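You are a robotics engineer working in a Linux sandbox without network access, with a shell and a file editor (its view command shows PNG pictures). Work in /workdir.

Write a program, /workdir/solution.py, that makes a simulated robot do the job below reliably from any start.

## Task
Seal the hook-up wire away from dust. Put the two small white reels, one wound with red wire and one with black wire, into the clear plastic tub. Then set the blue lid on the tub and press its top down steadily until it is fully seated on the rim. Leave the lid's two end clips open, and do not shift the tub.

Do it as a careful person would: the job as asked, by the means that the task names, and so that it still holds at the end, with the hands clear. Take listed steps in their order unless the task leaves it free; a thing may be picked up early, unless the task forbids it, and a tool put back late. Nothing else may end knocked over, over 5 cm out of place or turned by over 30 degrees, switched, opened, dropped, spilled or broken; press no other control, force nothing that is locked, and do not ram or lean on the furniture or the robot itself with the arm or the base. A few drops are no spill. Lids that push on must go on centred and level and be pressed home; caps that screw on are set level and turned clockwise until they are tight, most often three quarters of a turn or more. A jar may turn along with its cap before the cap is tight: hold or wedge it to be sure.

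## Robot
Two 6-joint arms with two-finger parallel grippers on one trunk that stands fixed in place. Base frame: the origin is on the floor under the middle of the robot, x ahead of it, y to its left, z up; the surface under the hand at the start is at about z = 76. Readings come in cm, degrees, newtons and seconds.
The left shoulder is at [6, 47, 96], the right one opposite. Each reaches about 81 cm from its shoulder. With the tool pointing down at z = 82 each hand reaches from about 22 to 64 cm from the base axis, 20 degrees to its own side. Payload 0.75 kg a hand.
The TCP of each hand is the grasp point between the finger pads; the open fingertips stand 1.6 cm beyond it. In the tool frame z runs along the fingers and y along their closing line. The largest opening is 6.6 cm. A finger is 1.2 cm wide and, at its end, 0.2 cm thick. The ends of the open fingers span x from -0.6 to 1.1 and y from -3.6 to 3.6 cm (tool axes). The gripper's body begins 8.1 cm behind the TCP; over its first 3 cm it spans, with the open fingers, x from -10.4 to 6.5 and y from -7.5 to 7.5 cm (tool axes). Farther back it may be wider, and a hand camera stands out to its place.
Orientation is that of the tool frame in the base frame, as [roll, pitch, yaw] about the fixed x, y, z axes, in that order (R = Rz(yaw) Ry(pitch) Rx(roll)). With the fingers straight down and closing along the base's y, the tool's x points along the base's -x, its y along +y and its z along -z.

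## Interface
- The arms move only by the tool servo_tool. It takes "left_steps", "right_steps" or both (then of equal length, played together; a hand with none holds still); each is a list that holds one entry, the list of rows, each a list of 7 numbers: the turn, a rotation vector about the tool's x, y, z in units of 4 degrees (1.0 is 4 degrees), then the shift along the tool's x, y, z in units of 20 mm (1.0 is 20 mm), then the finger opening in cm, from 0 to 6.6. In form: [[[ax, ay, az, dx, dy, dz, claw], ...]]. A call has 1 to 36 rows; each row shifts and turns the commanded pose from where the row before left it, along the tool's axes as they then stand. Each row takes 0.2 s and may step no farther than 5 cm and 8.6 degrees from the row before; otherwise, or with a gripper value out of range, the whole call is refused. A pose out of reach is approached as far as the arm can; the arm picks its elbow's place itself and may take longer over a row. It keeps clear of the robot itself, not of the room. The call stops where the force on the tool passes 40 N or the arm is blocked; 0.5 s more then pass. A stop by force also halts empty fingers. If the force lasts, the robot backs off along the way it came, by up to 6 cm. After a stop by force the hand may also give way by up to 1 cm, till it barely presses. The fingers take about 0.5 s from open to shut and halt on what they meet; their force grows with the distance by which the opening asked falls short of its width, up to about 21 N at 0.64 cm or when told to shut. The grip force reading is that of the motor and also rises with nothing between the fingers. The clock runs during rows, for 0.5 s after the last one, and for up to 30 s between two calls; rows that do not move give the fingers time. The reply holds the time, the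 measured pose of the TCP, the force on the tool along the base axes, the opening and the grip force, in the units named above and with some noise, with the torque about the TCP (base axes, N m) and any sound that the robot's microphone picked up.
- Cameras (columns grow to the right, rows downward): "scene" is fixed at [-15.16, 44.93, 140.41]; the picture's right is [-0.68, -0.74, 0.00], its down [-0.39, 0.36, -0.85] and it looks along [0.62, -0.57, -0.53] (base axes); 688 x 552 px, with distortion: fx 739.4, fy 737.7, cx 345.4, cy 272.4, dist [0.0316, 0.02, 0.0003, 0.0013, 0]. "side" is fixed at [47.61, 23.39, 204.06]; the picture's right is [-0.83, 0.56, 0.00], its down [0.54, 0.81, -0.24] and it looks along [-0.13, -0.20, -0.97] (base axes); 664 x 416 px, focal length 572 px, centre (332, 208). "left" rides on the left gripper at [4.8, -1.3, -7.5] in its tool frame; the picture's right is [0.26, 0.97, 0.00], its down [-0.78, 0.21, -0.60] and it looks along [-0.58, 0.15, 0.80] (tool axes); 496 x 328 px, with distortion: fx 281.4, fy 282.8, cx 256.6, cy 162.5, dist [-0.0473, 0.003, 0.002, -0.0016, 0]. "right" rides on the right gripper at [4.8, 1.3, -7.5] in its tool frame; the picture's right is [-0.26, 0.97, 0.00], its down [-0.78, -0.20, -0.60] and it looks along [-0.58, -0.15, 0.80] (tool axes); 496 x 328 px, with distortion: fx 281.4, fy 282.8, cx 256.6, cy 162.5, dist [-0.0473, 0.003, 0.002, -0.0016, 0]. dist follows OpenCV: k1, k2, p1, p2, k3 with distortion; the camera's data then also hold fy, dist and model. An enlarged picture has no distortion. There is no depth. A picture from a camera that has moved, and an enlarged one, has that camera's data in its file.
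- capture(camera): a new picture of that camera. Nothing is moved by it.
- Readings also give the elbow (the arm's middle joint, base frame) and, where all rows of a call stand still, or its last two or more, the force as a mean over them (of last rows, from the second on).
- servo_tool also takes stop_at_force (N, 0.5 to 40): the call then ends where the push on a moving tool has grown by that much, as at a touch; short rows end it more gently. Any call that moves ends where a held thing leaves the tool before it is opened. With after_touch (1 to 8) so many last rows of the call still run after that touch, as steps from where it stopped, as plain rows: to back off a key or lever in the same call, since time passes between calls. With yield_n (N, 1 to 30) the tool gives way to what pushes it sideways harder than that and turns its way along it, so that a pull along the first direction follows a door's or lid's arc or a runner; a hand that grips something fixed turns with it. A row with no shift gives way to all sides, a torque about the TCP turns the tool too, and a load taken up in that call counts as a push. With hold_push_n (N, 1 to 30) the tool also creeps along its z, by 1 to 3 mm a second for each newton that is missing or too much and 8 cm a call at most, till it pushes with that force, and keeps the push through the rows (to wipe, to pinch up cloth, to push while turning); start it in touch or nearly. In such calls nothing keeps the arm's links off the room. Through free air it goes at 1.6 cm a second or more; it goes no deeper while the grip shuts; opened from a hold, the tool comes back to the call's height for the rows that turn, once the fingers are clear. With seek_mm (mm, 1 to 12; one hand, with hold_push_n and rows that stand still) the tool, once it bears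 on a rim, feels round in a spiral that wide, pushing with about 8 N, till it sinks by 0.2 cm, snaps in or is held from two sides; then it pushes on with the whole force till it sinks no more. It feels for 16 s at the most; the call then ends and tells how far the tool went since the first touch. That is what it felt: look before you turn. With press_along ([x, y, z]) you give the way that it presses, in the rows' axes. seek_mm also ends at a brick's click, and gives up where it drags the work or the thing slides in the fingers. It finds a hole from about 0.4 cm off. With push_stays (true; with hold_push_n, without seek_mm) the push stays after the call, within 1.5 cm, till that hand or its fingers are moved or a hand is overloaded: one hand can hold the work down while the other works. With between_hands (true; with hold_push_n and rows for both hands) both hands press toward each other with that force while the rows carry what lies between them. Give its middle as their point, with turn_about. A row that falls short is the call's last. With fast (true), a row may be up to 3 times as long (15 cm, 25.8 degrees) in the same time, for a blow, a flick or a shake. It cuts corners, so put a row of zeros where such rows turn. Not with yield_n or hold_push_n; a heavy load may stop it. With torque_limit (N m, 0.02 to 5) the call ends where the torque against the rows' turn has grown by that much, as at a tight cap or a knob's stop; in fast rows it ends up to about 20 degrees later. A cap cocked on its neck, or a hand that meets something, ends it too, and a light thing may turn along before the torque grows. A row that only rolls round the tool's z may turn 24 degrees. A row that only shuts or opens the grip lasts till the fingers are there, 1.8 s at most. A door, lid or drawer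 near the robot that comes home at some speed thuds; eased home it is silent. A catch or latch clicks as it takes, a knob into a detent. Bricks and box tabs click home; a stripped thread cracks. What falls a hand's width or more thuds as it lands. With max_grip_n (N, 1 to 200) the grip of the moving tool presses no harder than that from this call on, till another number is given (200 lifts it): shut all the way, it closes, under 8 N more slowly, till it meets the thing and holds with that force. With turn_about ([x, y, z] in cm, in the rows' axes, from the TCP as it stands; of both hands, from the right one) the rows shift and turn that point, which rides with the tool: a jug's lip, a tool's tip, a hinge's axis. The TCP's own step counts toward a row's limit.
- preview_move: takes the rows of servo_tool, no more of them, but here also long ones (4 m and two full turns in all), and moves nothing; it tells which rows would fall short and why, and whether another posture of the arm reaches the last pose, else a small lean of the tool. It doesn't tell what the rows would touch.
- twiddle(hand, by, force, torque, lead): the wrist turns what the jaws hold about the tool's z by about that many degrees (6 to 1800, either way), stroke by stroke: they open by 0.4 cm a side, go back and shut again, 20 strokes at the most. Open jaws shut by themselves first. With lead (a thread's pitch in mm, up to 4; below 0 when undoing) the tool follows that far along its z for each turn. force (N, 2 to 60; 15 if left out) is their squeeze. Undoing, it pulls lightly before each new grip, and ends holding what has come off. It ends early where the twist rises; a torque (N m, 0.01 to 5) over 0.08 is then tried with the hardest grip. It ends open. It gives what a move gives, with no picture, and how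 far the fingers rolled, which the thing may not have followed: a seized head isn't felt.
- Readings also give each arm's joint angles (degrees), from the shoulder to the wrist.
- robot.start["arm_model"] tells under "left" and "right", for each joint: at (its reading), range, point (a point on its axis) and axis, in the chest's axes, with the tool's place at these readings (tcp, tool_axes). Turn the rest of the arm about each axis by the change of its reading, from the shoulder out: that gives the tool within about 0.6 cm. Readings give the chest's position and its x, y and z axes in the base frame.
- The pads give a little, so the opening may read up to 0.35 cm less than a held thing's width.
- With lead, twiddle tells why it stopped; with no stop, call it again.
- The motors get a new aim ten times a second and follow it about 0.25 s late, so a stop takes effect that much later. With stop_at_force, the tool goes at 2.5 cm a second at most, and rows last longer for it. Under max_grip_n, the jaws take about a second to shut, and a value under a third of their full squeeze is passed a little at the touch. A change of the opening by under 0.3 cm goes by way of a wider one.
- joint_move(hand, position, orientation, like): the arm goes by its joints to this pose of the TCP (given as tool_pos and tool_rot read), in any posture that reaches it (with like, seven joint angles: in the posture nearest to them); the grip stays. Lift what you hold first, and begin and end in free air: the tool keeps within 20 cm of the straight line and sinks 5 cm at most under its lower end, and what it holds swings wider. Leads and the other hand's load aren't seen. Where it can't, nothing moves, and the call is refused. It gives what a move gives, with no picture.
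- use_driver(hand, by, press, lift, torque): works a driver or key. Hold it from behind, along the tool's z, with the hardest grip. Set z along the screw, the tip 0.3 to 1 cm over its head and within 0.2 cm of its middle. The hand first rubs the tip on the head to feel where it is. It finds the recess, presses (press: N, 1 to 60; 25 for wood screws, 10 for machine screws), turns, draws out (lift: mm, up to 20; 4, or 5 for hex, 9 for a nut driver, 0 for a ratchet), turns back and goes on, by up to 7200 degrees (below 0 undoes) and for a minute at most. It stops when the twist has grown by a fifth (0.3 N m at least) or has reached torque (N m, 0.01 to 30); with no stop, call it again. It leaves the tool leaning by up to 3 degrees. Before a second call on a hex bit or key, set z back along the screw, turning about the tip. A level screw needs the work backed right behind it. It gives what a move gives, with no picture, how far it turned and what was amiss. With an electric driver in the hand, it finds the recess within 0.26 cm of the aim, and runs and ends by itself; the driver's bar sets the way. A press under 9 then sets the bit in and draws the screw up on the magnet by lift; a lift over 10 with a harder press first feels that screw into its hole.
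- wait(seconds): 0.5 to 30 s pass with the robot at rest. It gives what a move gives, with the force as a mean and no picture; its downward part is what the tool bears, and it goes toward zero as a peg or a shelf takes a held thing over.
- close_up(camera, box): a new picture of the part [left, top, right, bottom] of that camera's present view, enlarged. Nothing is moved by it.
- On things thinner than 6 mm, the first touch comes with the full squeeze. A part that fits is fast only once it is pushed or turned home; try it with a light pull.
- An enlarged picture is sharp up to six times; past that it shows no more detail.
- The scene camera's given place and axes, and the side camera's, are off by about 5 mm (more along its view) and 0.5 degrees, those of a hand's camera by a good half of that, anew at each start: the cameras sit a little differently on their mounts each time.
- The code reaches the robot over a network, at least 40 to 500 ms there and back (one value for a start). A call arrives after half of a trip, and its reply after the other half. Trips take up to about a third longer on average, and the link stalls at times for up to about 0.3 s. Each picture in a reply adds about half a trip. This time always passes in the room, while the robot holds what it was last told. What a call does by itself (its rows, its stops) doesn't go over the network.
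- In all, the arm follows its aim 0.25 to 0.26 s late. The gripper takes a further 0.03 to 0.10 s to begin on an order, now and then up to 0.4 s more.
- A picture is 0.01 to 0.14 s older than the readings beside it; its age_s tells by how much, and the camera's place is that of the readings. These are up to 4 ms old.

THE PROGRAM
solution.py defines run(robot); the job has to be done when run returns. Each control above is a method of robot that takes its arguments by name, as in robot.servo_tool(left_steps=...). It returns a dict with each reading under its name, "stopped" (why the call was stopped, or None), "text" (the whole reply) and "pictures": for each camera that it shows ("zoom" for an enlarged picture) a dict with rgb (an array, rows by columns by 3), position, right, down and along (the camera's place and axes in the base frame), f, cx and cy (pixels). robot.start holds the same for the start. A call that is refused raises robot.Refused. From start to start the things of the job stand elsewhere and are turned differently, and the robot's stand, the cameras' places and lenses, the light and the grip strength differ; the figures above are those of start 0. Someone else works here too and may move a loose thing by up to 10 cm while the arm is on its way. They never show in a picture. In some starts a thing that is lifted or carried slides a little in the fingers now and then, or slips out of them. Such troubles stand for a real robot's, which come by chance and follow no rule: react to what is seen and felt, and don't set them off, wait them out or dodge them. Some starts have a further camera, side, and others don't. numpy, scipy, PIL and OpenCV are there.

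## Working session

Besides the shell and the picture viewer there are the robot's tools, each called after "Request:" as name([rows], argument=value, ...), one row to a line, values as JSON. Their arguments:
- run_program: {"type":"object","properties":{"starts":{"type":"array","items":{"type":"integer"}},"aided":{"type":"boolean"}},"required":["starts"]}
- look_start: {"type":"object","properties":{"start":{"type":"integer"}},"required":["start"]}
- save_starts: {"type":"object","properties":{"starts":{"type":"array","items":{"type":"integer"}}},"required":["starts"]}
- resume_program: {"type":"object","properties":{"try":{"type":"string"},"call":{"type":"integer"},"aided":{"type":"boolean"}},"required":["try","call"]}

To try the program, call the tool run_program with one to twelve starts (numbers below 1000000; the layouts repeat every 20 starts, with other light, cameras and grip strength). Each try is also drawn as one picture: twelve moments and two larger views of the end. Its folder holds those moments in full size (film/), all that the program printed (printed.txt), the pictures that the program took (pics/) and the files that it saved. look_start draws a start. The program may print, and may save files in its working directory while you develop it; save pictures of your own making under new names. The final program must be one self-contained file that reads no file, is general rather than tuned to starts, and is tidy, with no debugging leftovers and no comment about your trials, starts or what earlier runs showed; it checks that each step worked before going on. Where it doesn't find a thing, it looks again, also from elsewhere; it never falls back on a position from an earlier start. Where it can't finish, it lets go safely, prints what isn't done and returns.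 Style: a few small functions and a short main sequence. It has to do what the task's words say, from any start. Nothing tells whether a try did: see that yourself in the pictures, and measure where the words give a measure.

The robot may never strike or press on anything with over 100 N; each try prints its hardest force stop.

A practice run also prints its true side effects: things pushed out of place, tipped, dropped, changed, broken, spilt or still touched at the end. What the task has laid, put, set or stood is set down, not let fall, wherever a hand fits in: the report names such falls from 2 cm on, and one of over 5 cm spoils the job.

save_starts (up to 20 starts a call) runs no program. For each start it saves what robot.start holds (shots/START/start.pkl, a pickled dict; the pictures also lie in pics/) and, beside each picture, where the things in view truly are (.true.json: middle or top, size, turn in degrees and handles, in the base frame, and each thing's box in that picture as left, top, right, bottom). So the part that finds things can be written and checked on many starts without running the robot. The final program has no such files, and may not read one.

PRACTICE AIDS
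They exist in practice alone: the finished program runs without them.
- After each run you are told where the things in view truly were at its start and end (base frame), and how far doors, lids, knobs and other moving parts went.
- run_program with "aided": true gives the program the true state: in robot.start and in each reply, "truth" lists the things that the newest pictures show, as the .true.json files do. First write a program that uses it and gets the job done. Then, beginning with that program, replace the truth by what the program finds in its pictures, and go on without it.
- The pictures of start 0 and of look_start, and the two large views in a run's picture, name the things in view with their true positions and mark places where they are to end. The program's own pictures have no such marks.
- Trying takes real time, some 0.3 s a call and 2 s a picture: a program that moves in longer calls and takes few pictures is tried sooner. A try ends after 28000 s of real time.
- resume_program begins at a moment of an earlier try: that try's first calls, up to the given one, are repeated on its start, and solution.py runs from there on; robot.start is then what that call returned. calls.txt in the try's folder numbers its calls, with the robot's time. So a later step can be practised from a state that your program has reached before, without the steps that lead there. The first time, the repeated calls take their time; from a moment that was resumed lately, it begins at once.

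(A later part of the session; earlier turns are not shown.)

```bash
cd /workdir && ls . src exp runs && cat build.py mont.py
```

```text
.:
build.py
exp
mont.py
pics
runs
shots
solution.py
src
start0
summ.py

exp:
dbg.py
e1.py
e2.py
e3.py
ebase.py
k.py
lib0.py
v1.py
v2.py
v3.py
v4.py
v5.py
v6.py
v7.py

runs:
002_start0
003_start0
004_start0
004_start1
005_start1
006_start3
006_start4
006_start7
007_start16
008_start16
009_start15
009_start16
009_start3

src:
a_geom.py
b_vis.py
c_hand.py
import re,sys
out=''
for f in sys.argv[1:]:
    out+=re.sub(r'^from [a-z]_\w+ import \*\n','',open(f).read(),flags=re.M)+'\n'
open('solution.py','w').write(out)
import sys,glob
from PIL import Image, ImageDraw
# usage: mont.py cols cellw files...
cols=int(sys.argv[1]); w=int(sys.argv[2]); fs=sys.argv[3:]
ims=[Image.open(f).convert('RGB') for f in fs]
ims=[i.resize((w,int(i.height*w/i.width)),Image.LANCZOS) for i in ims]
rows=[ims[i:i+cols] for i in range(0,len(ims),cols)]
W=Image.new('RGB',(w*cols,sum(max(i.height for i in r) for r in rows)))
y=0;k=0
for r in rows:
    for j,i in enumerate(r):
        W.paste(i,(j*w,y)); ImageDraw.Draw(W).text((j*w+3,y+3),fs[k].replace('runs/','').replace('pics/',''),fill=(0,255,0)); k+=1
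    y+=max(i.height for i in r)
W.save('pics/a.png')
```

```bash
cd /workdir && cat src/a_geom.py src/b_vis.py src/c_hand.py
```

```text
import cv2
import numpy as np
from scipy.ndimage import gaussian_filter1d
from scipy.spatial.transform import Rotation

TABLE = 76.0
TUB = np.array([7.7, 4.2, 3.0])
LID = np.array([8.4, 4.6, 0.125])


def pose(at=(0, 0, 0), turn=(0, 0, 0)):
    T = np.eye(4)
    T[:3, :3] = Rotation.from_rotvec(turn, degrees=True).as_matrix()
    T[:3, 3] = at
    return T


inv = np.linalg.inv
norm = np.linalg.norm


def apply(T, points):
    return np.asarray(points, float) @ T[:3, :3].T + T[:3, 3]


def turn_of(T):
    return Rotation.from_matrix(T[:3, :3]).as_rotvec(degrees=True)


def twist(T):
    return np.r_[T[:3, 3], turn_of(T)]


class View:
    def __init__(self, picture):
        self.f, self.centre = picture["f"], np.array([picture["cx"], picture["cy"]])
        rgb = np.ascontiguousarray(picture["rgb"])
        if picture.get("dist") is not None:
            ideal = np.array([[self.f, 0, self.centre[0]], [0, self.f, self.centre[1]], [0, 0, 1]])
            real = ideal.copy()
            real[1, 1] = picture["fy"]
            rgb = cv2.undistort(rgb, real, np.asarray(picture["dist"], float), None, ideal)
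        self.rgb = rgb.astype(np.float32)
        self.size = np.array(rgb.shape[1::-1])
        axes = np.column_stack([picture["right"], picture["down"], picture["along"]])
        self.pose = pose(picture["position"], turn_of(axes))

    def project(self, points):
        p = apply(inv(self.pose), points)
        return self.centre + self.f * p[..., :2] / np.maximum(p[..., 2:], 0.5)


def sample(image, pixels):
    flat = pixels.reshape(len(pixels), -1, 2).astype(np.float32)
    values = cv2.remap(image, flat, None, cv2.INTER_LINEAR, borderMode=cv2.BORDER_REPLICATE)
    return values.reshape(pixels.shape[:-1] + image.shape[2:])
from a_geom import *
from collections import namedtuple
CLIP = np.array([1.0, 2.2, 0.08]); CLIP_AT = np.array([9.5, 0, 0.13]); REEL=np.array([1.875,1.875,1.175])

def line_marks(a, b, inside, spacing=0.5):
    a, b = np.asarray(a, float), np.asarray(b, float)
    count = int(norm(b - a) / spacing)
    at = a + (np.arange(count)[:, None] + 1) / (count + 1) * (b - a)
    return np.stack([at, at + 0.01 * (b - a), 0 * at + inside], axis=1)


def box_marks(half, place, eye):
    eye, marks = apply(inv(place), eye), []
    for i, j, k in ((0, 1, 2), (1, 2, 0), (2, 0, 1)):
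        for si, sj in ((1, 1), (1, -1), (-1, 1), (-1, -1)):
            if (si * eye[i] > half[i]) != (sj * eye[j] > half[j]):
                ends = np.zeros((2, 3))
                ends[:, i], ends[:, j], ends[:, k] = si, sj, (-1, 1)
                marks.append(line_marks(*ends * half, (0, 0, 0)))
    return apply(place, np.concatenate(marks))


def lid_marks(eye):
    plate = box_marks(LID, pose(), eye)
    marks = [plate[abs(plate[:, 0, 1]) > CLIP[1] + 0.3]]
    for end in (1, -1):
        clip = box_marks(CLIP, pose(CLIP_AT * (end, 1, 1), (0, -10 * end, 0)), eye)
        marks.append(clip[abs(clip[:, 0, 0]) > LID[0] + 0.4])
    return np.concatenate(marks)


def tub_marks(eye):
    marks = box_marks(TUB, pose(), eye)
    return marks[(abs(marks[:, 0, 1]) > 2.9) | (marks[:, 0, 2] < 0)]


def warmth(rgb):
    return (rgb[..., 0] - rgb[..., 2]) / (rgb[..., 0] + rgb[..., 2] + 20)

Shape = namedtuple("Shape", "marks look contrast")
LIDS = Shape(lid_marks, lambda rgb: np.clip(-warmth(rgb), -0.2, 0.3), 0.2)
TUBS = Shape(tub_marks, lambda rgb: -abs(warmth(rgb)) - 0.15 * np.log(rgb[..., 0] + 20), 0.06)


def outline(view, marks):
    at, ahead, inside = np.moveaxis(view.project(marks), 1, 0)
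    along = (ahead - at) / (norm(ahead - at, axis=1, keepdims=True) + 1e-9)
    out = along[:, ::-1] * (1, -1)
    return at, along, out * np.sign(np.sum(out * (at - inside), axis=1, keepdims=True))


def find_edges(view, image, marks, reach):
    at, along, out = outline(view, marks)
    steps = np.arange(-reach - 4, reach + 4.1, 0.25)
    grid = at[:, None, None] + steps[:, None, None] * out[:, None, None] + np.arange(-3, 4)[:, None] * along[:, None, None]
    drop = -14 * gaussian_filter1d(sample(image, grid).mean(axis=2), 4, order=1)
    best = np.argmax(drop * np.clip(1 - (steps / (reach + 2)) ** 2, 0, 1), axis=1)
    seen = np.all((at > 3) & (at < view.size - 4), axis=1)
    return at + steps[best, None] * out, out, drop[np.arange(len(at)), best], seen


def fit(shape, guess, views, slack=(3, 3, 3, 8, 8, 8), reach=1.0):
    images = [shape.look(v.rgb) for v in views]
    T = guess
    for span in reach * np.array([1, 0.7, 0.5, 0.3, 0.2, 0.1, 0, 0]):
        rows, gaps, weights, support = [], [], [], []
        for view, image in zip(views, images):
            eye = apply(inv(T), view.pose[:3, 3])
            marks = shape.marks(eye)
            pixels = max(2.5, span * view.f / norm(eye))
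            edge, out, drop, seen = find_edges(view, image, apply(T, marks), pixels)
            gap = lambda U: np.sum((edge - view.project(apply(U, marks[:, 0]))) * out, axis=1) / (0.3 * pixels)
            gaps.append(gap(T))
            rows.append(np.column_stack([(gaps[-1] - gap(T @ pose(d[:3], d[3:]))) / 0.01 for d in 0.01 * np.eye(6)]))
            weights.append(seen * np.clip(drop / shape.contrast, 0, 1))
            support.append(((drop > 0.4 * shape.contrast) & (abs(gaps[-1]) < 2) & seen).mean())
        J, r, w = map(np.concatenate, (rows, gaps, weights))
        prior, step = np.diag(np.array(slack, float) ** -2), np.zeros(6)
        for _ in range(5):
            JW = J.T * w / (1 + (r - J @ step) ** 2)
            step = np.linalg.solve(JW @ J + prior, JW @ r + prior @ twist(inv(T) @ guess))
        T = T @ pose(step[:3], step[3:])
    fit.res = (r, w, JW @ J + prior)
    return T, support
from b_vis import *
OPEN = 6.6
TIP = np.array([0.42, 0, 1.55])

def finger_marks(eye):
    marks = []
    for side in (1, -1):
        edges = [[(0.89, 3.28, 1.55), (-0.05, 3.28, 1.55)], [(0.89, 3.52, 1.55), (1.31, 4.36, -0.45)],
                 [(-0.05, 3.28, 1.55), (-0.73, 3.44, -0.45)]]
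        marks += [line_marks(*np.multiply(e, (1, side, 1)), (0.3, 3.8 * side, 0), 0.18) for e in edges]
    return np.concatenate(marks)

FINGERS = Shape(finger_marks, lambda rgb: -np.minimum(rgb.max(axis=2), 150), 40)

def downward(yaw):
    return pose(turn=(0, 0, yaw)) @ pose(turn=(0, 180, 0))


PLAY = np.array([[-0.12, -1.4, -0.25, -0.12, -0.3, -0.12], [0.12, 0.3, 0.4, 0.08, 0.15, 0.12]])
STRAIN = np.array([0.5, 1.3, 0.9, 0.7, 0.9, 0.7])

def gap(start, end):
    return np.r_[end[:3, 3] - start[:3, 3], turn_of(end @ inv(start))]

def moved(T, by):
    return pose(T[:3, 3] + by[:3], by[3:]) @ pose(turn=turn_of(T))

class Hand:
    def __init__(self, robot, side):
        self.robot, self.side, self.reply, self.claw = robot, side, robot.start, OPEN
        self.model = robot.start["arm_model"][side]
        self.bend, self.aim = np.eye(4), self.reading()

    def calibrate(self):
        self.grip(OPEN)
        view = View(self.robot.capture(camera=self.side)["pictures"][self.side])
        self.mount = inv(fit(FINGERS, self.reading(), [view], [0.3] * 6, 0.7)[0]) @ view.pose

    def read(self, name):
        return self.reply[f"{self.side}_{name}"]

    def reading(self):
        return pose(self.read("tool_pos"), Rotation.from_euler("xyz", self.read("tool_rot"), degrees=True).as_rotvec(degrees=True))

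    def pose(self):
        return moved(self.reading(), twist(self.bend))

    def jacobian(self):
        T, joints = np.eye(4), []
        for axis, point, zero, angle in zip(*(self.model[k] for k in ("axis", "point", "at")), self.read("joint angles")):
            if any(axis):
                joints.append((T[:3, :3] @ axis, apply(T, point)))
                T = T @ pose(point, np.multiply(axis, angle - zero)) @ inv(pose(point))
        tcp = apply(T, self.model["tcp"])
        return np.array([[*np.radians(np.cross(axis, tcp - point)), *axis] for axis, point in joints]).T

    def send(self, aim, speed=2.5, **options):
        way = gap(self.aim, aim)
        count = int(np.ceil(max(norm(way[:3]) / speed, norm(way[3:]) / (3 * speed), 1)))
        path = [moved(self.aim, way * k / count) for k in range(count + 1)]
        steps = [twist(inv(a) @ b) for a, b in zip(path, path[1:])]
        rows = [np.r_[step[3:] / 4, step[:3] / 2, self.claw].tolist() for step in steps]
        for k in range(0, count, 36):
            self.reply = self.robot.servo_tool(**{self.side + "_steps": [rows[k:k + 36]]}, **options)
            if self.reply["stopped"]:
                self.aim = self.reading()
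                return False
        self.aim = aim
        return True

    def go(self, target, within=0.7, speed=2.5, tries=8):
        target = moved(target, -twist(self.bend))
        for k in range(tries+1):
            now, J = self.reading(), self.jacobian()
            way = gap(now, target)
            left = max(norm(way[:3]), norm(way[3:]) / 5)
            if left < within or k == tries:
                break
            need, lag = np.linalg.solve(J, way), np.linalg.solve(J, gap(now, self.aim))
            lead = np.clip(lag, np.where(need > 0.04, PLAY[1], PLAY[0] - STRAIN), np.where(need < -0.04, PLAY[0], PLAY[1] + STRAIN))
            if not self.send(moved(target, J @ lead), min(speed, 0.3 + left / 3)):
                return False
        print('go', k, way, self.read('wrist_force'), self.reply['time'])
        return True

    def grip(self, opening):
        self.claw = opening
        self.send(self.aim)

    def view(self):
        view = View(self.robot.capture(camera=self.side)["pictures"][self.side])
        view.pose = self.pose() @ self.mount
        return view
```

```bash
cd /workdir && cat exp/ebase.py exp/e3.py exp/dbg.py; cat summ.py; cat shots/0/pics/000_scene.true.json; nproc; free -g
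```

```text
import builtins
np.set_printoptions(precision=2, suppress=True, linewidth=160)
_log=open('log.txt','w')
def print(*a): builtins.print(*a,file=_log,flush=True)
def truth(r): return {t['name']:t for t in r['truth']}
def show(r,tag=''):
    T=truth(r); print(tag,[(n[:8],T[n]['centre'],T[n].get('yaw'),T[n].get('tilt'),T[n].get('now'),T[n].get('foot_top_z')) for n in ['tub lid','left lid clip','right lid clip','spares tub'] if n in T])
def zoom(robot,cam,P,half):
    v=View(robot.start['pictures'][cam]); u=v.project(P); h=half*v.f/norm(P-v.pose[:3,3])
    r=robot.close_up(camera=cam,box=[int(max(0,u[0]-h)),int(max(0,u[1]-h*.8)),int(min(v.size[0],u[0]+h)),int(min(v.size[1],u[1]+h*.8))]); show(r,'zoom')
    return View(r['pictures']['zoom'])
def level(H,T):
    H.bend=pose(turn=np.degrees(np.cross(T[:3,2],(0,0,1))))@H.bend
def see(H,shape,guess):
    v=H.view(); T,s=fit(shape,guess,[v],reach=2.5); rel=inv(H.pose())@T; level(H,T); print('see',s,twist(H.pose()@rel),turn_of(H.bend)); return H.pose()@rel

import pickle
LOG=[]
_send=Hand.send
def send(s,*a,**k):
    r=_send(s,*a,**k); x=[l for l in s.reply['text'].split('\n') if not l.startswith(('left','right','chest','time','stops so'))]
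    if x: print('!!',x)
    LOG.append((s.jacobian(),gap(s.reading(),s.aim),s.read('wrist_force'),s.read('torque'),s.reading())); pickle.dump(LOG,open('log.pkl','wb')); return r
Hand.send=send
def measure(robot,tubs,tag):
    for cam,B in tubs.items():
        v=zoom(robot,cam,B[:3,3]+(0,0,2),13)
        L,s=fit(LIDS,B@pose((0,0,3.3)),[v],reach=1); print(tag,cam,twist(inv(B)@L),s)
def run(robot):
    H=Hand(robot,'left'); R=Hand(robot,'right'); R.go(pose((30,-40,105))@downward(0)); H.calibrate(); H.go(pose((28,25,105))@downward(0))
    GR=pose((-9.65,0,0.13),(0,-15,0))@downward(0)@pose((-.35,0,-1.2))
    t=truth(robot.start)['spares tub']; tub=pose(t['centre'],(0,0,t['yaw']%180-180))
    off={8.5:(0,.2,0),7.6:(0,.4,0),10.2:(.35,0,0)}[t['centre'][1]]
    tubs={c:fit(TUBS,tub,[zoom(robot,c,tub[:3,3],13)],reach=2,slack=(2,2,2,.5,.5,5))[0] for c in ('scene',)}
    H.go(tub@pose((0,0,10))@GR); tub=see(H,TUBS,tub)
    H.go(tub@pose((0,0,5))@GR,.3); tub=see(H,TUBS,tub)
    H.go(tub@pose((0,0,10))@GR)
    t=truth(H.reply)['tub lid']; lid=pose([*t['centre'][:2],76.575],(0,0,t['yaw']))
    H.go(lid@pose((0,0,12))@GR); lid=see(H,LIDS,lid)
    H.go(lid@pose((0,0,4))@GR,.2); lid=see(H,LIDS,lid)
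    H.go(lid@pose((0,0,1))@GR,.15); H.go(lid@GR,.1,tries=3); zoom(robot,'scene',lid[:3,3]+(0,9,1),5)
    H.grip(0); print(H.read('opening'))
    H.go(lid@pose((0,0,12))@GR,speed=1)
    H.go(tub@pose((0,0,9))@GR,speed=1)
    H.go(tub@pose((0,0,6))@GR,speed=1)
    held,s=fit(LIDS,H.pose()@inv(GR),[H.view()]); print(s,twist(GR@inv(H.pose())@held)); G2=inv(held)@H.pose()
    for z in (4.6,4,3.5):
        H.go(tub@pose(off)@pose((0,0,z))@G2,.08,speed=.5); print('believe',twist(inv(tub)@H.pose()@inv(G2)))
        if z<4.5: measure(robot,tubs,'held')
    H.grip(6.6); H.go(pose((0,0,6))@H.pose()); measure(robot,tubs,'released')
    K=np.array([43,265,227,10,37,10.]); top=tub[:3,3]+(0,0,3.6)
    H.grip(0); P=downward(-50)@pose(-TIP); H.go(pose(top+(0,0,4))@P); H.go(pose(top+(0,0,.8))@P,.15); H.go(pose(top)@P,.15,tries=1)
    a=H.aim; J=H.jacobian(); d=J@np.degrees(np.degrees(J[2])*-.01/K)
    for f in (2,4,8,12,16,20):
        H.send(moved(a,d*f),.2); print(f,gap(pose(top)@P,H.pose())[:3],H.read('wrist_force'),truth(H.reply)['tub lid']['foot_top_z'])
    robot.wait(seconds=3); H.send(a,.4)
    H.go(pose(top+(-8,8,12))@P,speed=.5); measure(robot,tubs,'pressed')
import sys,pickle; sys.path.insert(0,'src')
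import numpy as np, cv2
from PIL import Image
np.set_printoptions(precision=2, suppress=True, linewidth=170)
import json
def loadpic(f):
    f=f.replace('.png',''); d=json.load(open(f+'.json')); d['rgb']=np.array(Image.open(f+'.png').convert('RGB')); return d
import pickle,json,glob,sys
for i in range(20):
    s=pickle.load(open(f'shots/{i}/start.pkl','rb'))
    T={}
    for f in glob.glob(f'shots/{i}/pics/*.true.json'):
        for t in json.load(open(f))['things']: T[t['name']]=t
    print(i,list(s['pictures']),s['left_tool_pos'],s['right_tool_pos'],s['chest position'],s['pictures']['scene']['position'],s['pictures']['scene']['f'],s['pictures']['scene']['rgb'].shape,s['pictures']['left']['f'],s['pictures']['left']['rgb'].shape, s['arm_model']['left']['point'][1])
    for n in ['red wire reel','black wire reel','spares tub','tub lid']:
        t=T.get(n)
        print('    ',n,t and (t['centre'],t['size'],t['yaw'],t['tilt'],t['foot_top_z']))
    print('    ',[(n,t['centre']) for n,t in T.items() if n not in ['red wire reel','black wire reel','spares tub','tub lid']])
{"time_s": 0.0, "things": [{"name": "red wire reel", "centre": [45.7, -16.0, 77.2], "size": [3.8, 3.7, 2.4], "yaw": -177.0, "tilt": 0, "foot_top_z": [76.0, 78.3], "box": [365, 311, 392, 341]}, {"name": "spares tub", "centre": [46.2, 3.7, 79.0], "size": [16.6, 8.4, 6.0], "yaw": -75.0, "tilt": 0, "foot_top_z": [76.0, 82.0], "box": [197, 317, 327, 443]}, {"name": "black wire reel", "centre": [47.9, 18.9, 77.2], "size": [3.8, 3.7, 2.4], "yaw": -9.0, "tilt": 0, "foot_top_z": [76.0, 78.3], "box": [136, 420, 172, 457]}, {"name": "right lid clip", "centre": [32.0, -4.5, 76.7], "handles": [[32.0, -5.3, 76.9]], "moves": "turns", "axis": [-1.0, 0.0, 0.0], "pivot": [32.0, -3.6, 76.5], "now": 99.9, "shut_open": [0.0, 100.0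], "box": [371, 402, 408, 430]}, {"name": "tub lid", "centre": [32.0, 5.0, 76.3], "size": [16.8, 9.2, 0.7], "yaw": -90.0, "tilt": 0, "foot_top_z": [76.0, 76.7], "box": [250, 402, 411, 520]}, {"name": "left lid clip", "centre": [32.0, 14.5, 76.7], "handles": [[32.0, 15.3, 76.9]], "moves": "turns", "axis": [1.0, 0.0, 0.0], "pivot": [32.0, 13.5, 76.5], "now": 99.9, "shut_open": [0.0, 100.0], "box": [247, 482, 287, 515]}, {"name": "sponge", "centre": [57.5, 2.5, 76.9], "corners": [[60.2, -0.6, 76.7], [59.8, 5.9, 76.7], [54.8, 5.5, 77.6], [55.2, -0.9, 76.7]], "top_z": 77.8, "box": [193, 323, 253, 368]}, {"name": "transmitter bind button", "centre": [62.4, 15.7, 80.2], "handles": [[62.4, 15.7, 80.5]], "moves": "slides", "axis": [0.0, 0.0, -1.0], "now": -0.0, "shut_open": [0.0, 0.2], "box": [107, 346, 123, 356]}, {"name": "steel parts dish", "centre": [62.5, -34.0, 78.1], "size": [15.0, 14.6, 4.2], "yaw": -90.0, "tilt": 0, "foot_top_z": [76.0, 80.2], "box": [340, 205, 429, 260]}, {"name": "red arming switch", "centre": [63.6, 27.9, 81.4], "handles": [[63.5, 27.9, 81.7]], "moves": "turns", "axis": [0.14, 0.99, 0.0], "pivot": [64.1, 27.8, 80.2], "now": -22.0, "shut_open": [-22.0, 22.0]}, {"name": "green power board", "centre": [70.0, 0.0, 76.2], "size": [7.0, 5.0, 0.5], "yaw": -84.0, "tilt": 0, "foot_top_z": [76.0, 76.5], "box": [162, 289, 219, 322]}]}2
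               total        used        free      shared  buff/cache   available
Mem:               3           0           3           0           0           3
Swap:              0           0           0
```

```bash
cd /workdir && python3 summ.py | grep -v "^     \[" | cut -c1-260; ls shots/0/pics; python3 mont.py 4 500 shots/{0,1,2,3,4,5,6,7,8,9,10,11}/pics/000_scene.png
```

```text
0 ['scene', 'right', 'left', 'side'] [30.79, 17.58, 109.82] [33.74, -10.77, 100.56] [-0.02, -0.02, 95.99] [-15.16  44.93 140.41] 739.4 (552, 688, 3) 281.4 (328, 496, 3) [6.0, 47.0, 0.0]
     red wire reel ([45.7, -16.0, 77.2], [3.8, 3.7, 2.4], -177.0, 0, [76.0, 78.3])
     black wire reel ([47.9, 18.9, 77.2], [3.8, 3.7, 2.4], -9.0, 0, [76.0, 78.3])
     spares tub ([46.2, 3.7, 79.0], [16.6, 8.4, 6.0], -75.0, 0, [76.0, 82.0])
     tub lid ([32.0, 5.0, 76.3], [16.8, 9.2, 0.7], -90.0, 0, [76.0, 76.7])
1 ['scene', 'right', 'left', 'side'] [37.27, 19.03, 100.63] [32.65, -13.76, 105.79] [0.01, -0.01, 95.99] [ 77.9   10.97 149.49] 739.4 (552, 688, 3) 281.4 (328, 496, 3) [6.0, 47.0, 0.0]
     red wire reel ([42.2, -11.8, 77.2], [3.8, 3.7, 2.4], 175.0, 0, [76.0, 78.3])
     black wire reel ([33.8, 16.4, 77.2], [3.8, 3.7, 2.4], 165.0, 0, [76.0, 78.3])
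     spares tub ([45.0, 0.0, 79.0], [16.6, 8.4, 6.0], -90.0, 0, [76.0, 82.0])
     tub lid ([32.0, 0.0, 76.3], [16.8, 9.2, 0.7], -90.0, 0, [76.0, 76.7])
2 ['scene', 'right', 'left', 'side'] [32.53, 13.95, 104.01] [28.06, -7.28, 106.35] [-0.01, -0.01, 95.98] [ 85.49  15.91 148.35] 710.1 (552, 688, 3) 281.4 (328, 496, 3) [6.0, 47.0, 0.0]
     red wire reel ([45.7, -17.8, 77.2], [3.8, 3.7, 2.4], -17.0, 0, [76.0, 78.3])
     black wire reel ([30.3, 19.8, 77.2], [3.8, 3.7, 2.4], 77.0, 0, [76.0, 78.3])
     spares tub ([46.5, 7.6, 79.0], [16.6, 8.4, 6.0], -179.0, 0, [76.0, 82.0])
     tub lid ([32.0, 0.0, 76.3], [16.8, 9.2, 0.7], -90.0, 0, [76.0, 76.7])
3 ['scene', 'right', 'left', 'side'] [31.05, 17.09, 106.64] [34.16, -9.49, 104.22] [-0.0, 0.01, 95.98] [ 82.67 -23.12 142.73] 729.8 (552, 688, 3) 281.4 (328, 496, 3) [6.0, 47.0, 0.0]
     red wire reel ([35.2, -17.3, 77.2], [3.8, 3.7, 2.4], 180.0, 0, [76.0, 78.3])
     black wire reel ([43.3, 20.2, 77.2], [3.8, 3.7, 2.4], 82.0, 0, [76.0, 78.3])
     spares tub ([46.1, 7.6, 79.0], [16.6, 8.4, 6.0], 104.0, 0, [76.0, 82.0])
     tub lid ([32.0, 5.0, 76.3], [16.8, 9.2, 0.7], -90.0, 0, [76.0, 76.7])
4 ['scene', 'right', 'left', 'side'] [34.17, 9.24, 100.51] [30.39, -18.2, 111.63] [0.0, -0.0, 95.99] [ 88.1  -30.01 130.8 ] 694.3 (552, 688, 3) 281.4 (328, 496, 3) [6.0, 47.0, 0.0]
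     red wire reel ([42.9, -17.4, 77.2], [3.8, 3.7, 2.4], 91.0, 0, [76.0, 78.3])
     black wire reel ([37.5, 10.2, 77.2], [3.8, 3.7, 2.4], 66.0, 0, [76.0, 78.3])
     spares tub ([47.3, -3.2, 79.0], [16.6, 8.4, 6.0], -83.0, 0, [76.0, 82.0])
     tub lid ([32.0, -5.0, 76.3], [16.8, 9.2, 0.7], -90.0, 0, [76.0, 76.7])
5 ['scene', 'right', 'left', 'side'] [31.34, 16.62, 104.71] [28.19, -6.65, 105.03] [0.01, 0.01, 95.97] [ 70.75  60.54 177.72] 739.4 (552, 688, 3) 281.4 (328, 496, 3) [6.0, 47.0, 0.0]
     red wire reel ([35.5, -8.2, 77.2], [3.8, 3.7, 2.4], 123.0, 0, [76.0, 78.3])
     black wire reel ([37.8, 18.3, 77.2], [3.8, 3.7, 2.4], -17.0, 0, [76.0, 78.3])
     spares tub ([46.3, 3.8, 79.0], [16.6, 8.4, 6.0], -89.0, 0, [76.0, 82.0])
     tub lid ([32.0, 5.0, 76.3], [16.8, 9.2, 0.7], -90.0, 0, [76.0, 76.7])
6 ['scene', 'right', 'left', 'side'] [36.59, 20.35, 103.82] [33.26, -12.16, 102.84] [-0.01, 0.0, 96.01] [105.66 -41.36 165.63] 739.4 (552, 688, 3) 281.4 (328, 496, 3) [6.0, 47.0, 0.0]
     red wire reel ([45.5, -14.7, 77.2], [3.8, 3.7, 2.4], 141.0, 0, [76.0, 78.3])
     black wire reel ([36.0, 20.4, 77.2], [3.8, 3.7, 2.4], 89.0, 0, [76.0, 78.3])
     spares tub ([45.0, 5.0, 79.0], [16.6, 8.4, 6.0], -90.0, 0, [76.0, 82.0])
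     tub lid ([32.0, 5.0, 76.3], [16.8, 9.2, 0.7], -90.0, 0, [76.0, 76.7])
7 ['scene', 'right', 'left', 'side'] [26.58, 11.59, 106.87] [34.02, -9.67, 100.54] [0.01, 0.0, 96.02] [ 86.85 -20.04 140.76] 687.8 (552, 688, 3) 281.4 (328, 496, 3) [6.0, 47.0, 0.0]
     red wire reel ([46.0, -14.4, 77.2], [3.8, 3.7, 2.4], -90.0, 0, [76.0, 78.3])
     black wire reel ([42.1, 17.0, 77.2], [3.8, 3.7, 2.4], -91.0, 0, [76.0, 78.3])
     spares tub ([47.8, 3.6, 79.0], [16.6, 8.4, 6.0], 87.0, 0, [76.0, 82.0])
     tub lid ([32.0, 5.0, 76.3], [16.8, 9.2, 0.7], -90.0, 0, [76.0, 76.7])
8 ['scene', 'right', 'left', 'side'] [31.7, 44.39, 104.37] [39.59, -47.02, 103.68] [-0.01, -0.0, 96.01] [136.37  -4.59 148.62] 449.2 (552, 688, 3) 281.4 (328, 496, 3) [6.0, 47.0, 0.0]
     red wire reel ([68.3, 44.4, 77.2], [3.8, 3.7, 2.4], -48.0, 0, [76.0, 78.3])
     black wire reel ([45.3, 76.2, 77.2], [3.8, 3.7, 2.4], 83.0, 0, [76.0, 78.3])
     spares tub ([61.3, 59.5, 79.0], [16.6, 8.4, 6.0], 134.0, 0, [76.0, 82.0])
     tub lid ([47.4, 54.4, 76.3], [16.8, 9.2, 0.7], -45.0, 0, [76.0, 76.7])
9 ['scene', 'right', 'left', 'side'] [29.91, 18.91, 110.5] [27.81, -8.3, 107.71] [-0.0, -0.01, 96.01] [ 32.59  58.02 144.84] 702.9 (552, 688, 3) 281.4 (328, 496, 3) [6.0, 47.0, 0.0]
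     red wire reel ([38.8, -12.6, 77.2], [3.8, 3.7, 2.4], -132.0, 0, [76.0, 78.3])
     black wire reel ([39.9, 19.7, 77.2], [3.8, 3.7, 2.4], 47.0, 0, [76.0, 78.3])
     spares tub ([45.8, 5.7, 79.0], [16.6, 8.4, 6.0], -92.0, 0, [76.0, 82.0])
     tub lid ([32.0, 5.0, 76.3], [16.8, 9.2, 0.7], -90.0, 0, [76.0, 76.7])
10 ['scene', 'right', 'left', 'side'] [33.33, 11.97, 100.57] [32.02, -15.12, 104.3] [-0.0, -0.0, 96.0] [ 78.84 -41.61 139.38] 673.1 (552, 688, 3) 281.4 (328, 496, 3) [6.0, 47.0, 0.0]
     red wire reel ([42.5, -21.9, 77.2], [3.8, 3.7, 2.4], -91.0, 0, [76.0, 78.3])
     black wire reel ([41.7, 17.9, 77.2], [3.8, 3.7, 2.4], -93.0, 0, [76.0, 78.3])
     spares tub ([47.8, 2.0, 79.0], [16.6, 8.4, 6.0], 99.0, 0, [76.0, 82.0])
     tub lid ([32.0, 5.0, 76.3], [16.8, 9.2, 0.7], -90.0, 0, [76.0, 76.7])
11 ['scene', 'right', 'left', 'side'] [28.09, 7.19, 107.05] [40.01, -23.78, 103.84] [-0.0, 0.01, 96.0] [ 87.44   2.84 143.31] 711.7 (552, 688, 3) 281.4 (328, 496, 3) [6.0, 47.0, 0.0]
     red wire reel ([34.3, -17.9, 77.2], [3.8, 3.7, 2.4], -63.0, 0, [76.0, 78.3])
     black wire reel ([47.4, 10.5, 77.2], [3.8, 3.7, 2.4], -114.0, 0, [76.0, 78.3])
     spares tub ([47.3, -9.4, 79.0], [16.6, 8.4, 6.0], 77.0, 0, [76.0, 82.0])
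     tub lid ([32.0, -5.0, 76.3], [16.8, 9.2, 0.7], -90.0, 0, [76.0, 76.7])
12 ['scene', 'right', 'left', 'side'] [32.3, 14.72, 104.12] [33.88, -10.25, 100.51] [-0.0, -0.01, 96.0] [ 89.88  -4.48 137.21] 739.4 (552, 688, 3) 281.4 (328, 496, 3) [6.0, 47.0, 0.0]
     red wire reel ([38.2, -18.6, 77.2], [3.8, 3.7, 2.4], -150.0, 0, [76.0, 78.3])
     black wire reel ([42.1, 16.8, 77.2], [3.8, 3.7, 2.4], -5.0, 0, [76.0, 78.3])
     spares tub ([45.0, 5.0, 79.0], [16.6, 8.4, 6.0], -90.0, 0, [76.0, 82.0])
     tub lid ([32.0, 5.0, 76.3], [16.8, 9.2, 0.7], -90.0, 0, [76.0, 76.7])
13 ['scene', 'right', 'left', 'side'] [28.7, 20.74, 113.58] [34.84, -6.38, 100.41] [-0.0, -0.0, 96.02] [ 96.3  -13.55 131.6 ] 699.9 (552, 688, 3) 281.4 (328, 496, 3) [6.0, 47.0, 0.0]
     red wire reel ([35.8, -14.5, 77.2], [3.8, 3.7, 2.4], 49.0, 0, [76.0, 78.3])
     black wire reel ([43.0, 22.3, 77.2], [3.8, 3.7, 2.4], -80.0, 0, [76.0, 78.3])
     spares tub ([48.2, 7.2, 79.0], [16.6, 8.4, 6.0], -95.0, 0, [76.0, 82.0])
     tub lid ([37.0, 10.0, 76.3], [16.8, 9.2, 0.7], -90.0, 0, [76.0, 76.7])
14 ['scene', 'right', 'left', 'side'] [27.36, 9.8, 107.56] [31.22, -16.75, 104.62] [0.01, 0.01, 96.03] [ 81.4  -18.63 152.13] 650.4 (552, 688, 3) 281.4 (328, 496, 3) [6.0, 47.0, 0.0]
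     red wire reel ([41.0, -15.6, 77.2], [3.8, 3.7, 2.4], -107.0, 0, [76.0, 78.3])
     black wire reel ([51.4, 16.8, 77.2], [3.8, 3.7, 2.4], 146.0, 0, [76.0, 78.3])
     spares tub ([52.0, -6.2, 79.0], [16.6, 8.4, 6.0], 96.0, 0, [76.0, 82.0])
     tub lid ([37.0, 0.0, 76.3], [16.8, 9.2, 0.7], -90.0, 0, [76.0, 76.7])
15 ['scene', 'right', 'left', 'side'] [31.66, 15.83, 105.64] [28.33, -6.12, 105.82] [0.01, -0.01, 95.99] [ 89.58 -18.42 139.63] 714.7 (552, 688, 3) 281.4 (328, 496, 3) [6.0, 47.0, 0.0]
     red wire reel ([42.5, -20.6, 77.2], [3.8, 3.7, 2.4], 117.0, 0, [76.0, 78.3])
     black wire reel ([32.4, 16.1, 77.2], [3.8, 3.7, 2.4], -60.0, 0, [76.0, 78.3])
     spares tub ([45.3, 10.2, 79.0], [16.6, 8.4, 6.0], -105.0, 0, [76.0, 82.0])
     tub lid ([32.0, 0.0, 76.3], [16.8, 9.2, 0.7], -90.0, 0, [76.0, 76.7])
16 ['scene', 'right', 'left', 'side'] [30.82, 17.46, 107.23] [34.8, -6.38, 103.76] [-0.0, 0.01, 95.99] [ 87.78 -10.06 147.2 ] 709.3 (552, 688, 3) 281.4 (328, 496, 3) [6.0, 47.0, 0.0]
     red wire reel ([46.3, -19.0, 77.2], [3.8, 3.7, 2.4], -109.0, 0, [76.0, 78.3])
     black wire reel ([32.2, 18.4, 77.2], [3.8, 3.7, 2.4], 152.0, 0, [76.0, 78.3])
     spares tub ([44.2, 8.5, 79.0], [16.6, 8.4, 6.0], 76.0, 0, [76.0, 82.0])
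     tub lid ([32.0, 5.0, 76.3], [16.8, 9.2, 0.7], -90.0, 0, [76.0, 76.7])
17 ['scene', 'right', 'left', 'side'] [37.28, 18.98, 100.57] [33.6, -11.24, 100.55] [0.0, 0.01, 96.0] [ 92.26 -11.73 135.49] 739.4 (552, 688, 3) 281.4 (328, 496, 3) [6.0, 47.0, 0.0]
     red wire reel ([42.2, -18.4, 77.2], [3.8, 3.7, 2.4], -98.0, 0, [76.0, 78.3])
     black wire reel ([34.4, 17.9, 77.2], [3.8, 3.7, 2.4], -171.0, 0, [76.0, 78.3])
     spares tub ([45.0, 5.0, 79.0], [16.6, 8.4, 6.0], -90.0, 0, [76.0, 82.0])
     tub lid ([32.0, 5.0, 76.3], [16.8, 9.2, 0.7], -90.0, 0, [76.0, 76.7])
18 ['scene', 'right', 'left', 'side'] [35.37, 22.36, 104.24] [34.11, -9.49, 103.26] [0.02, -0.0, 96.01] [ 76.36 -35.26 136.83] 709.6 (552, 688, 3) 281.4 (328, 496, 3) [6.0, 47.0, 0.0]
     red wire reel ([36.9, -14.0, 77.2], [3.8, 3.7, 2.4], 94.0, 0, [76.0, 78.3])
     black wire reel ([34.9, 17.7, 77.2], [3.8, 3.7, 2.4], -48.0, 0, [76.0, 78.3])
     spares tub ([47.2, 4.9, 79.0], [16.6, 8.4, 6.0], -78.0, 0, [76.0, 82.0])
     tub lid ([32.0, 5.0, 76.3], [16.8, 9.2, 0.7], -90.0, 0, [76.0, 76.7])
19 ['scene', 'right', 'left', 'side'] [33.52, 11.5, 100.48] [32.24, -14.6, 104.18] [-0.0, -0.01, 96.0] [ 57.32  51.71 133.04] 721.4 (552, 688, 3) 281.4 (328, 496, 3) [6.0, 47.0, 0.0]
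     red wire reel ([37.6, -17.2, 77.2], [3.8, 3.7, 2.4], 85.0, 0, [76.0, 78.3])
     black wire reel ([46.1, 7.1, 77.2], [3.8, 3.7, 2.4], -168.0, 0, [76.0, 78.3])
     spares tub ([46.4, -5.2, 79.0], [16.6, 8.4, 6.0], 89.0, 0, [76.0, 82.0])
     tub lid ([32.0, -5.0, 76.3], [16.8, 9.2, 0.7], -90.0, 0, [76.0, 76.7])
000_left.json
000_left.png
000_left.true.json
000_right.json
000_right.png
000_right.true.json
000_scene.json
000_scene.png
000_scene.true.json
000_side.json
000_side.png
000_side.true.json
```

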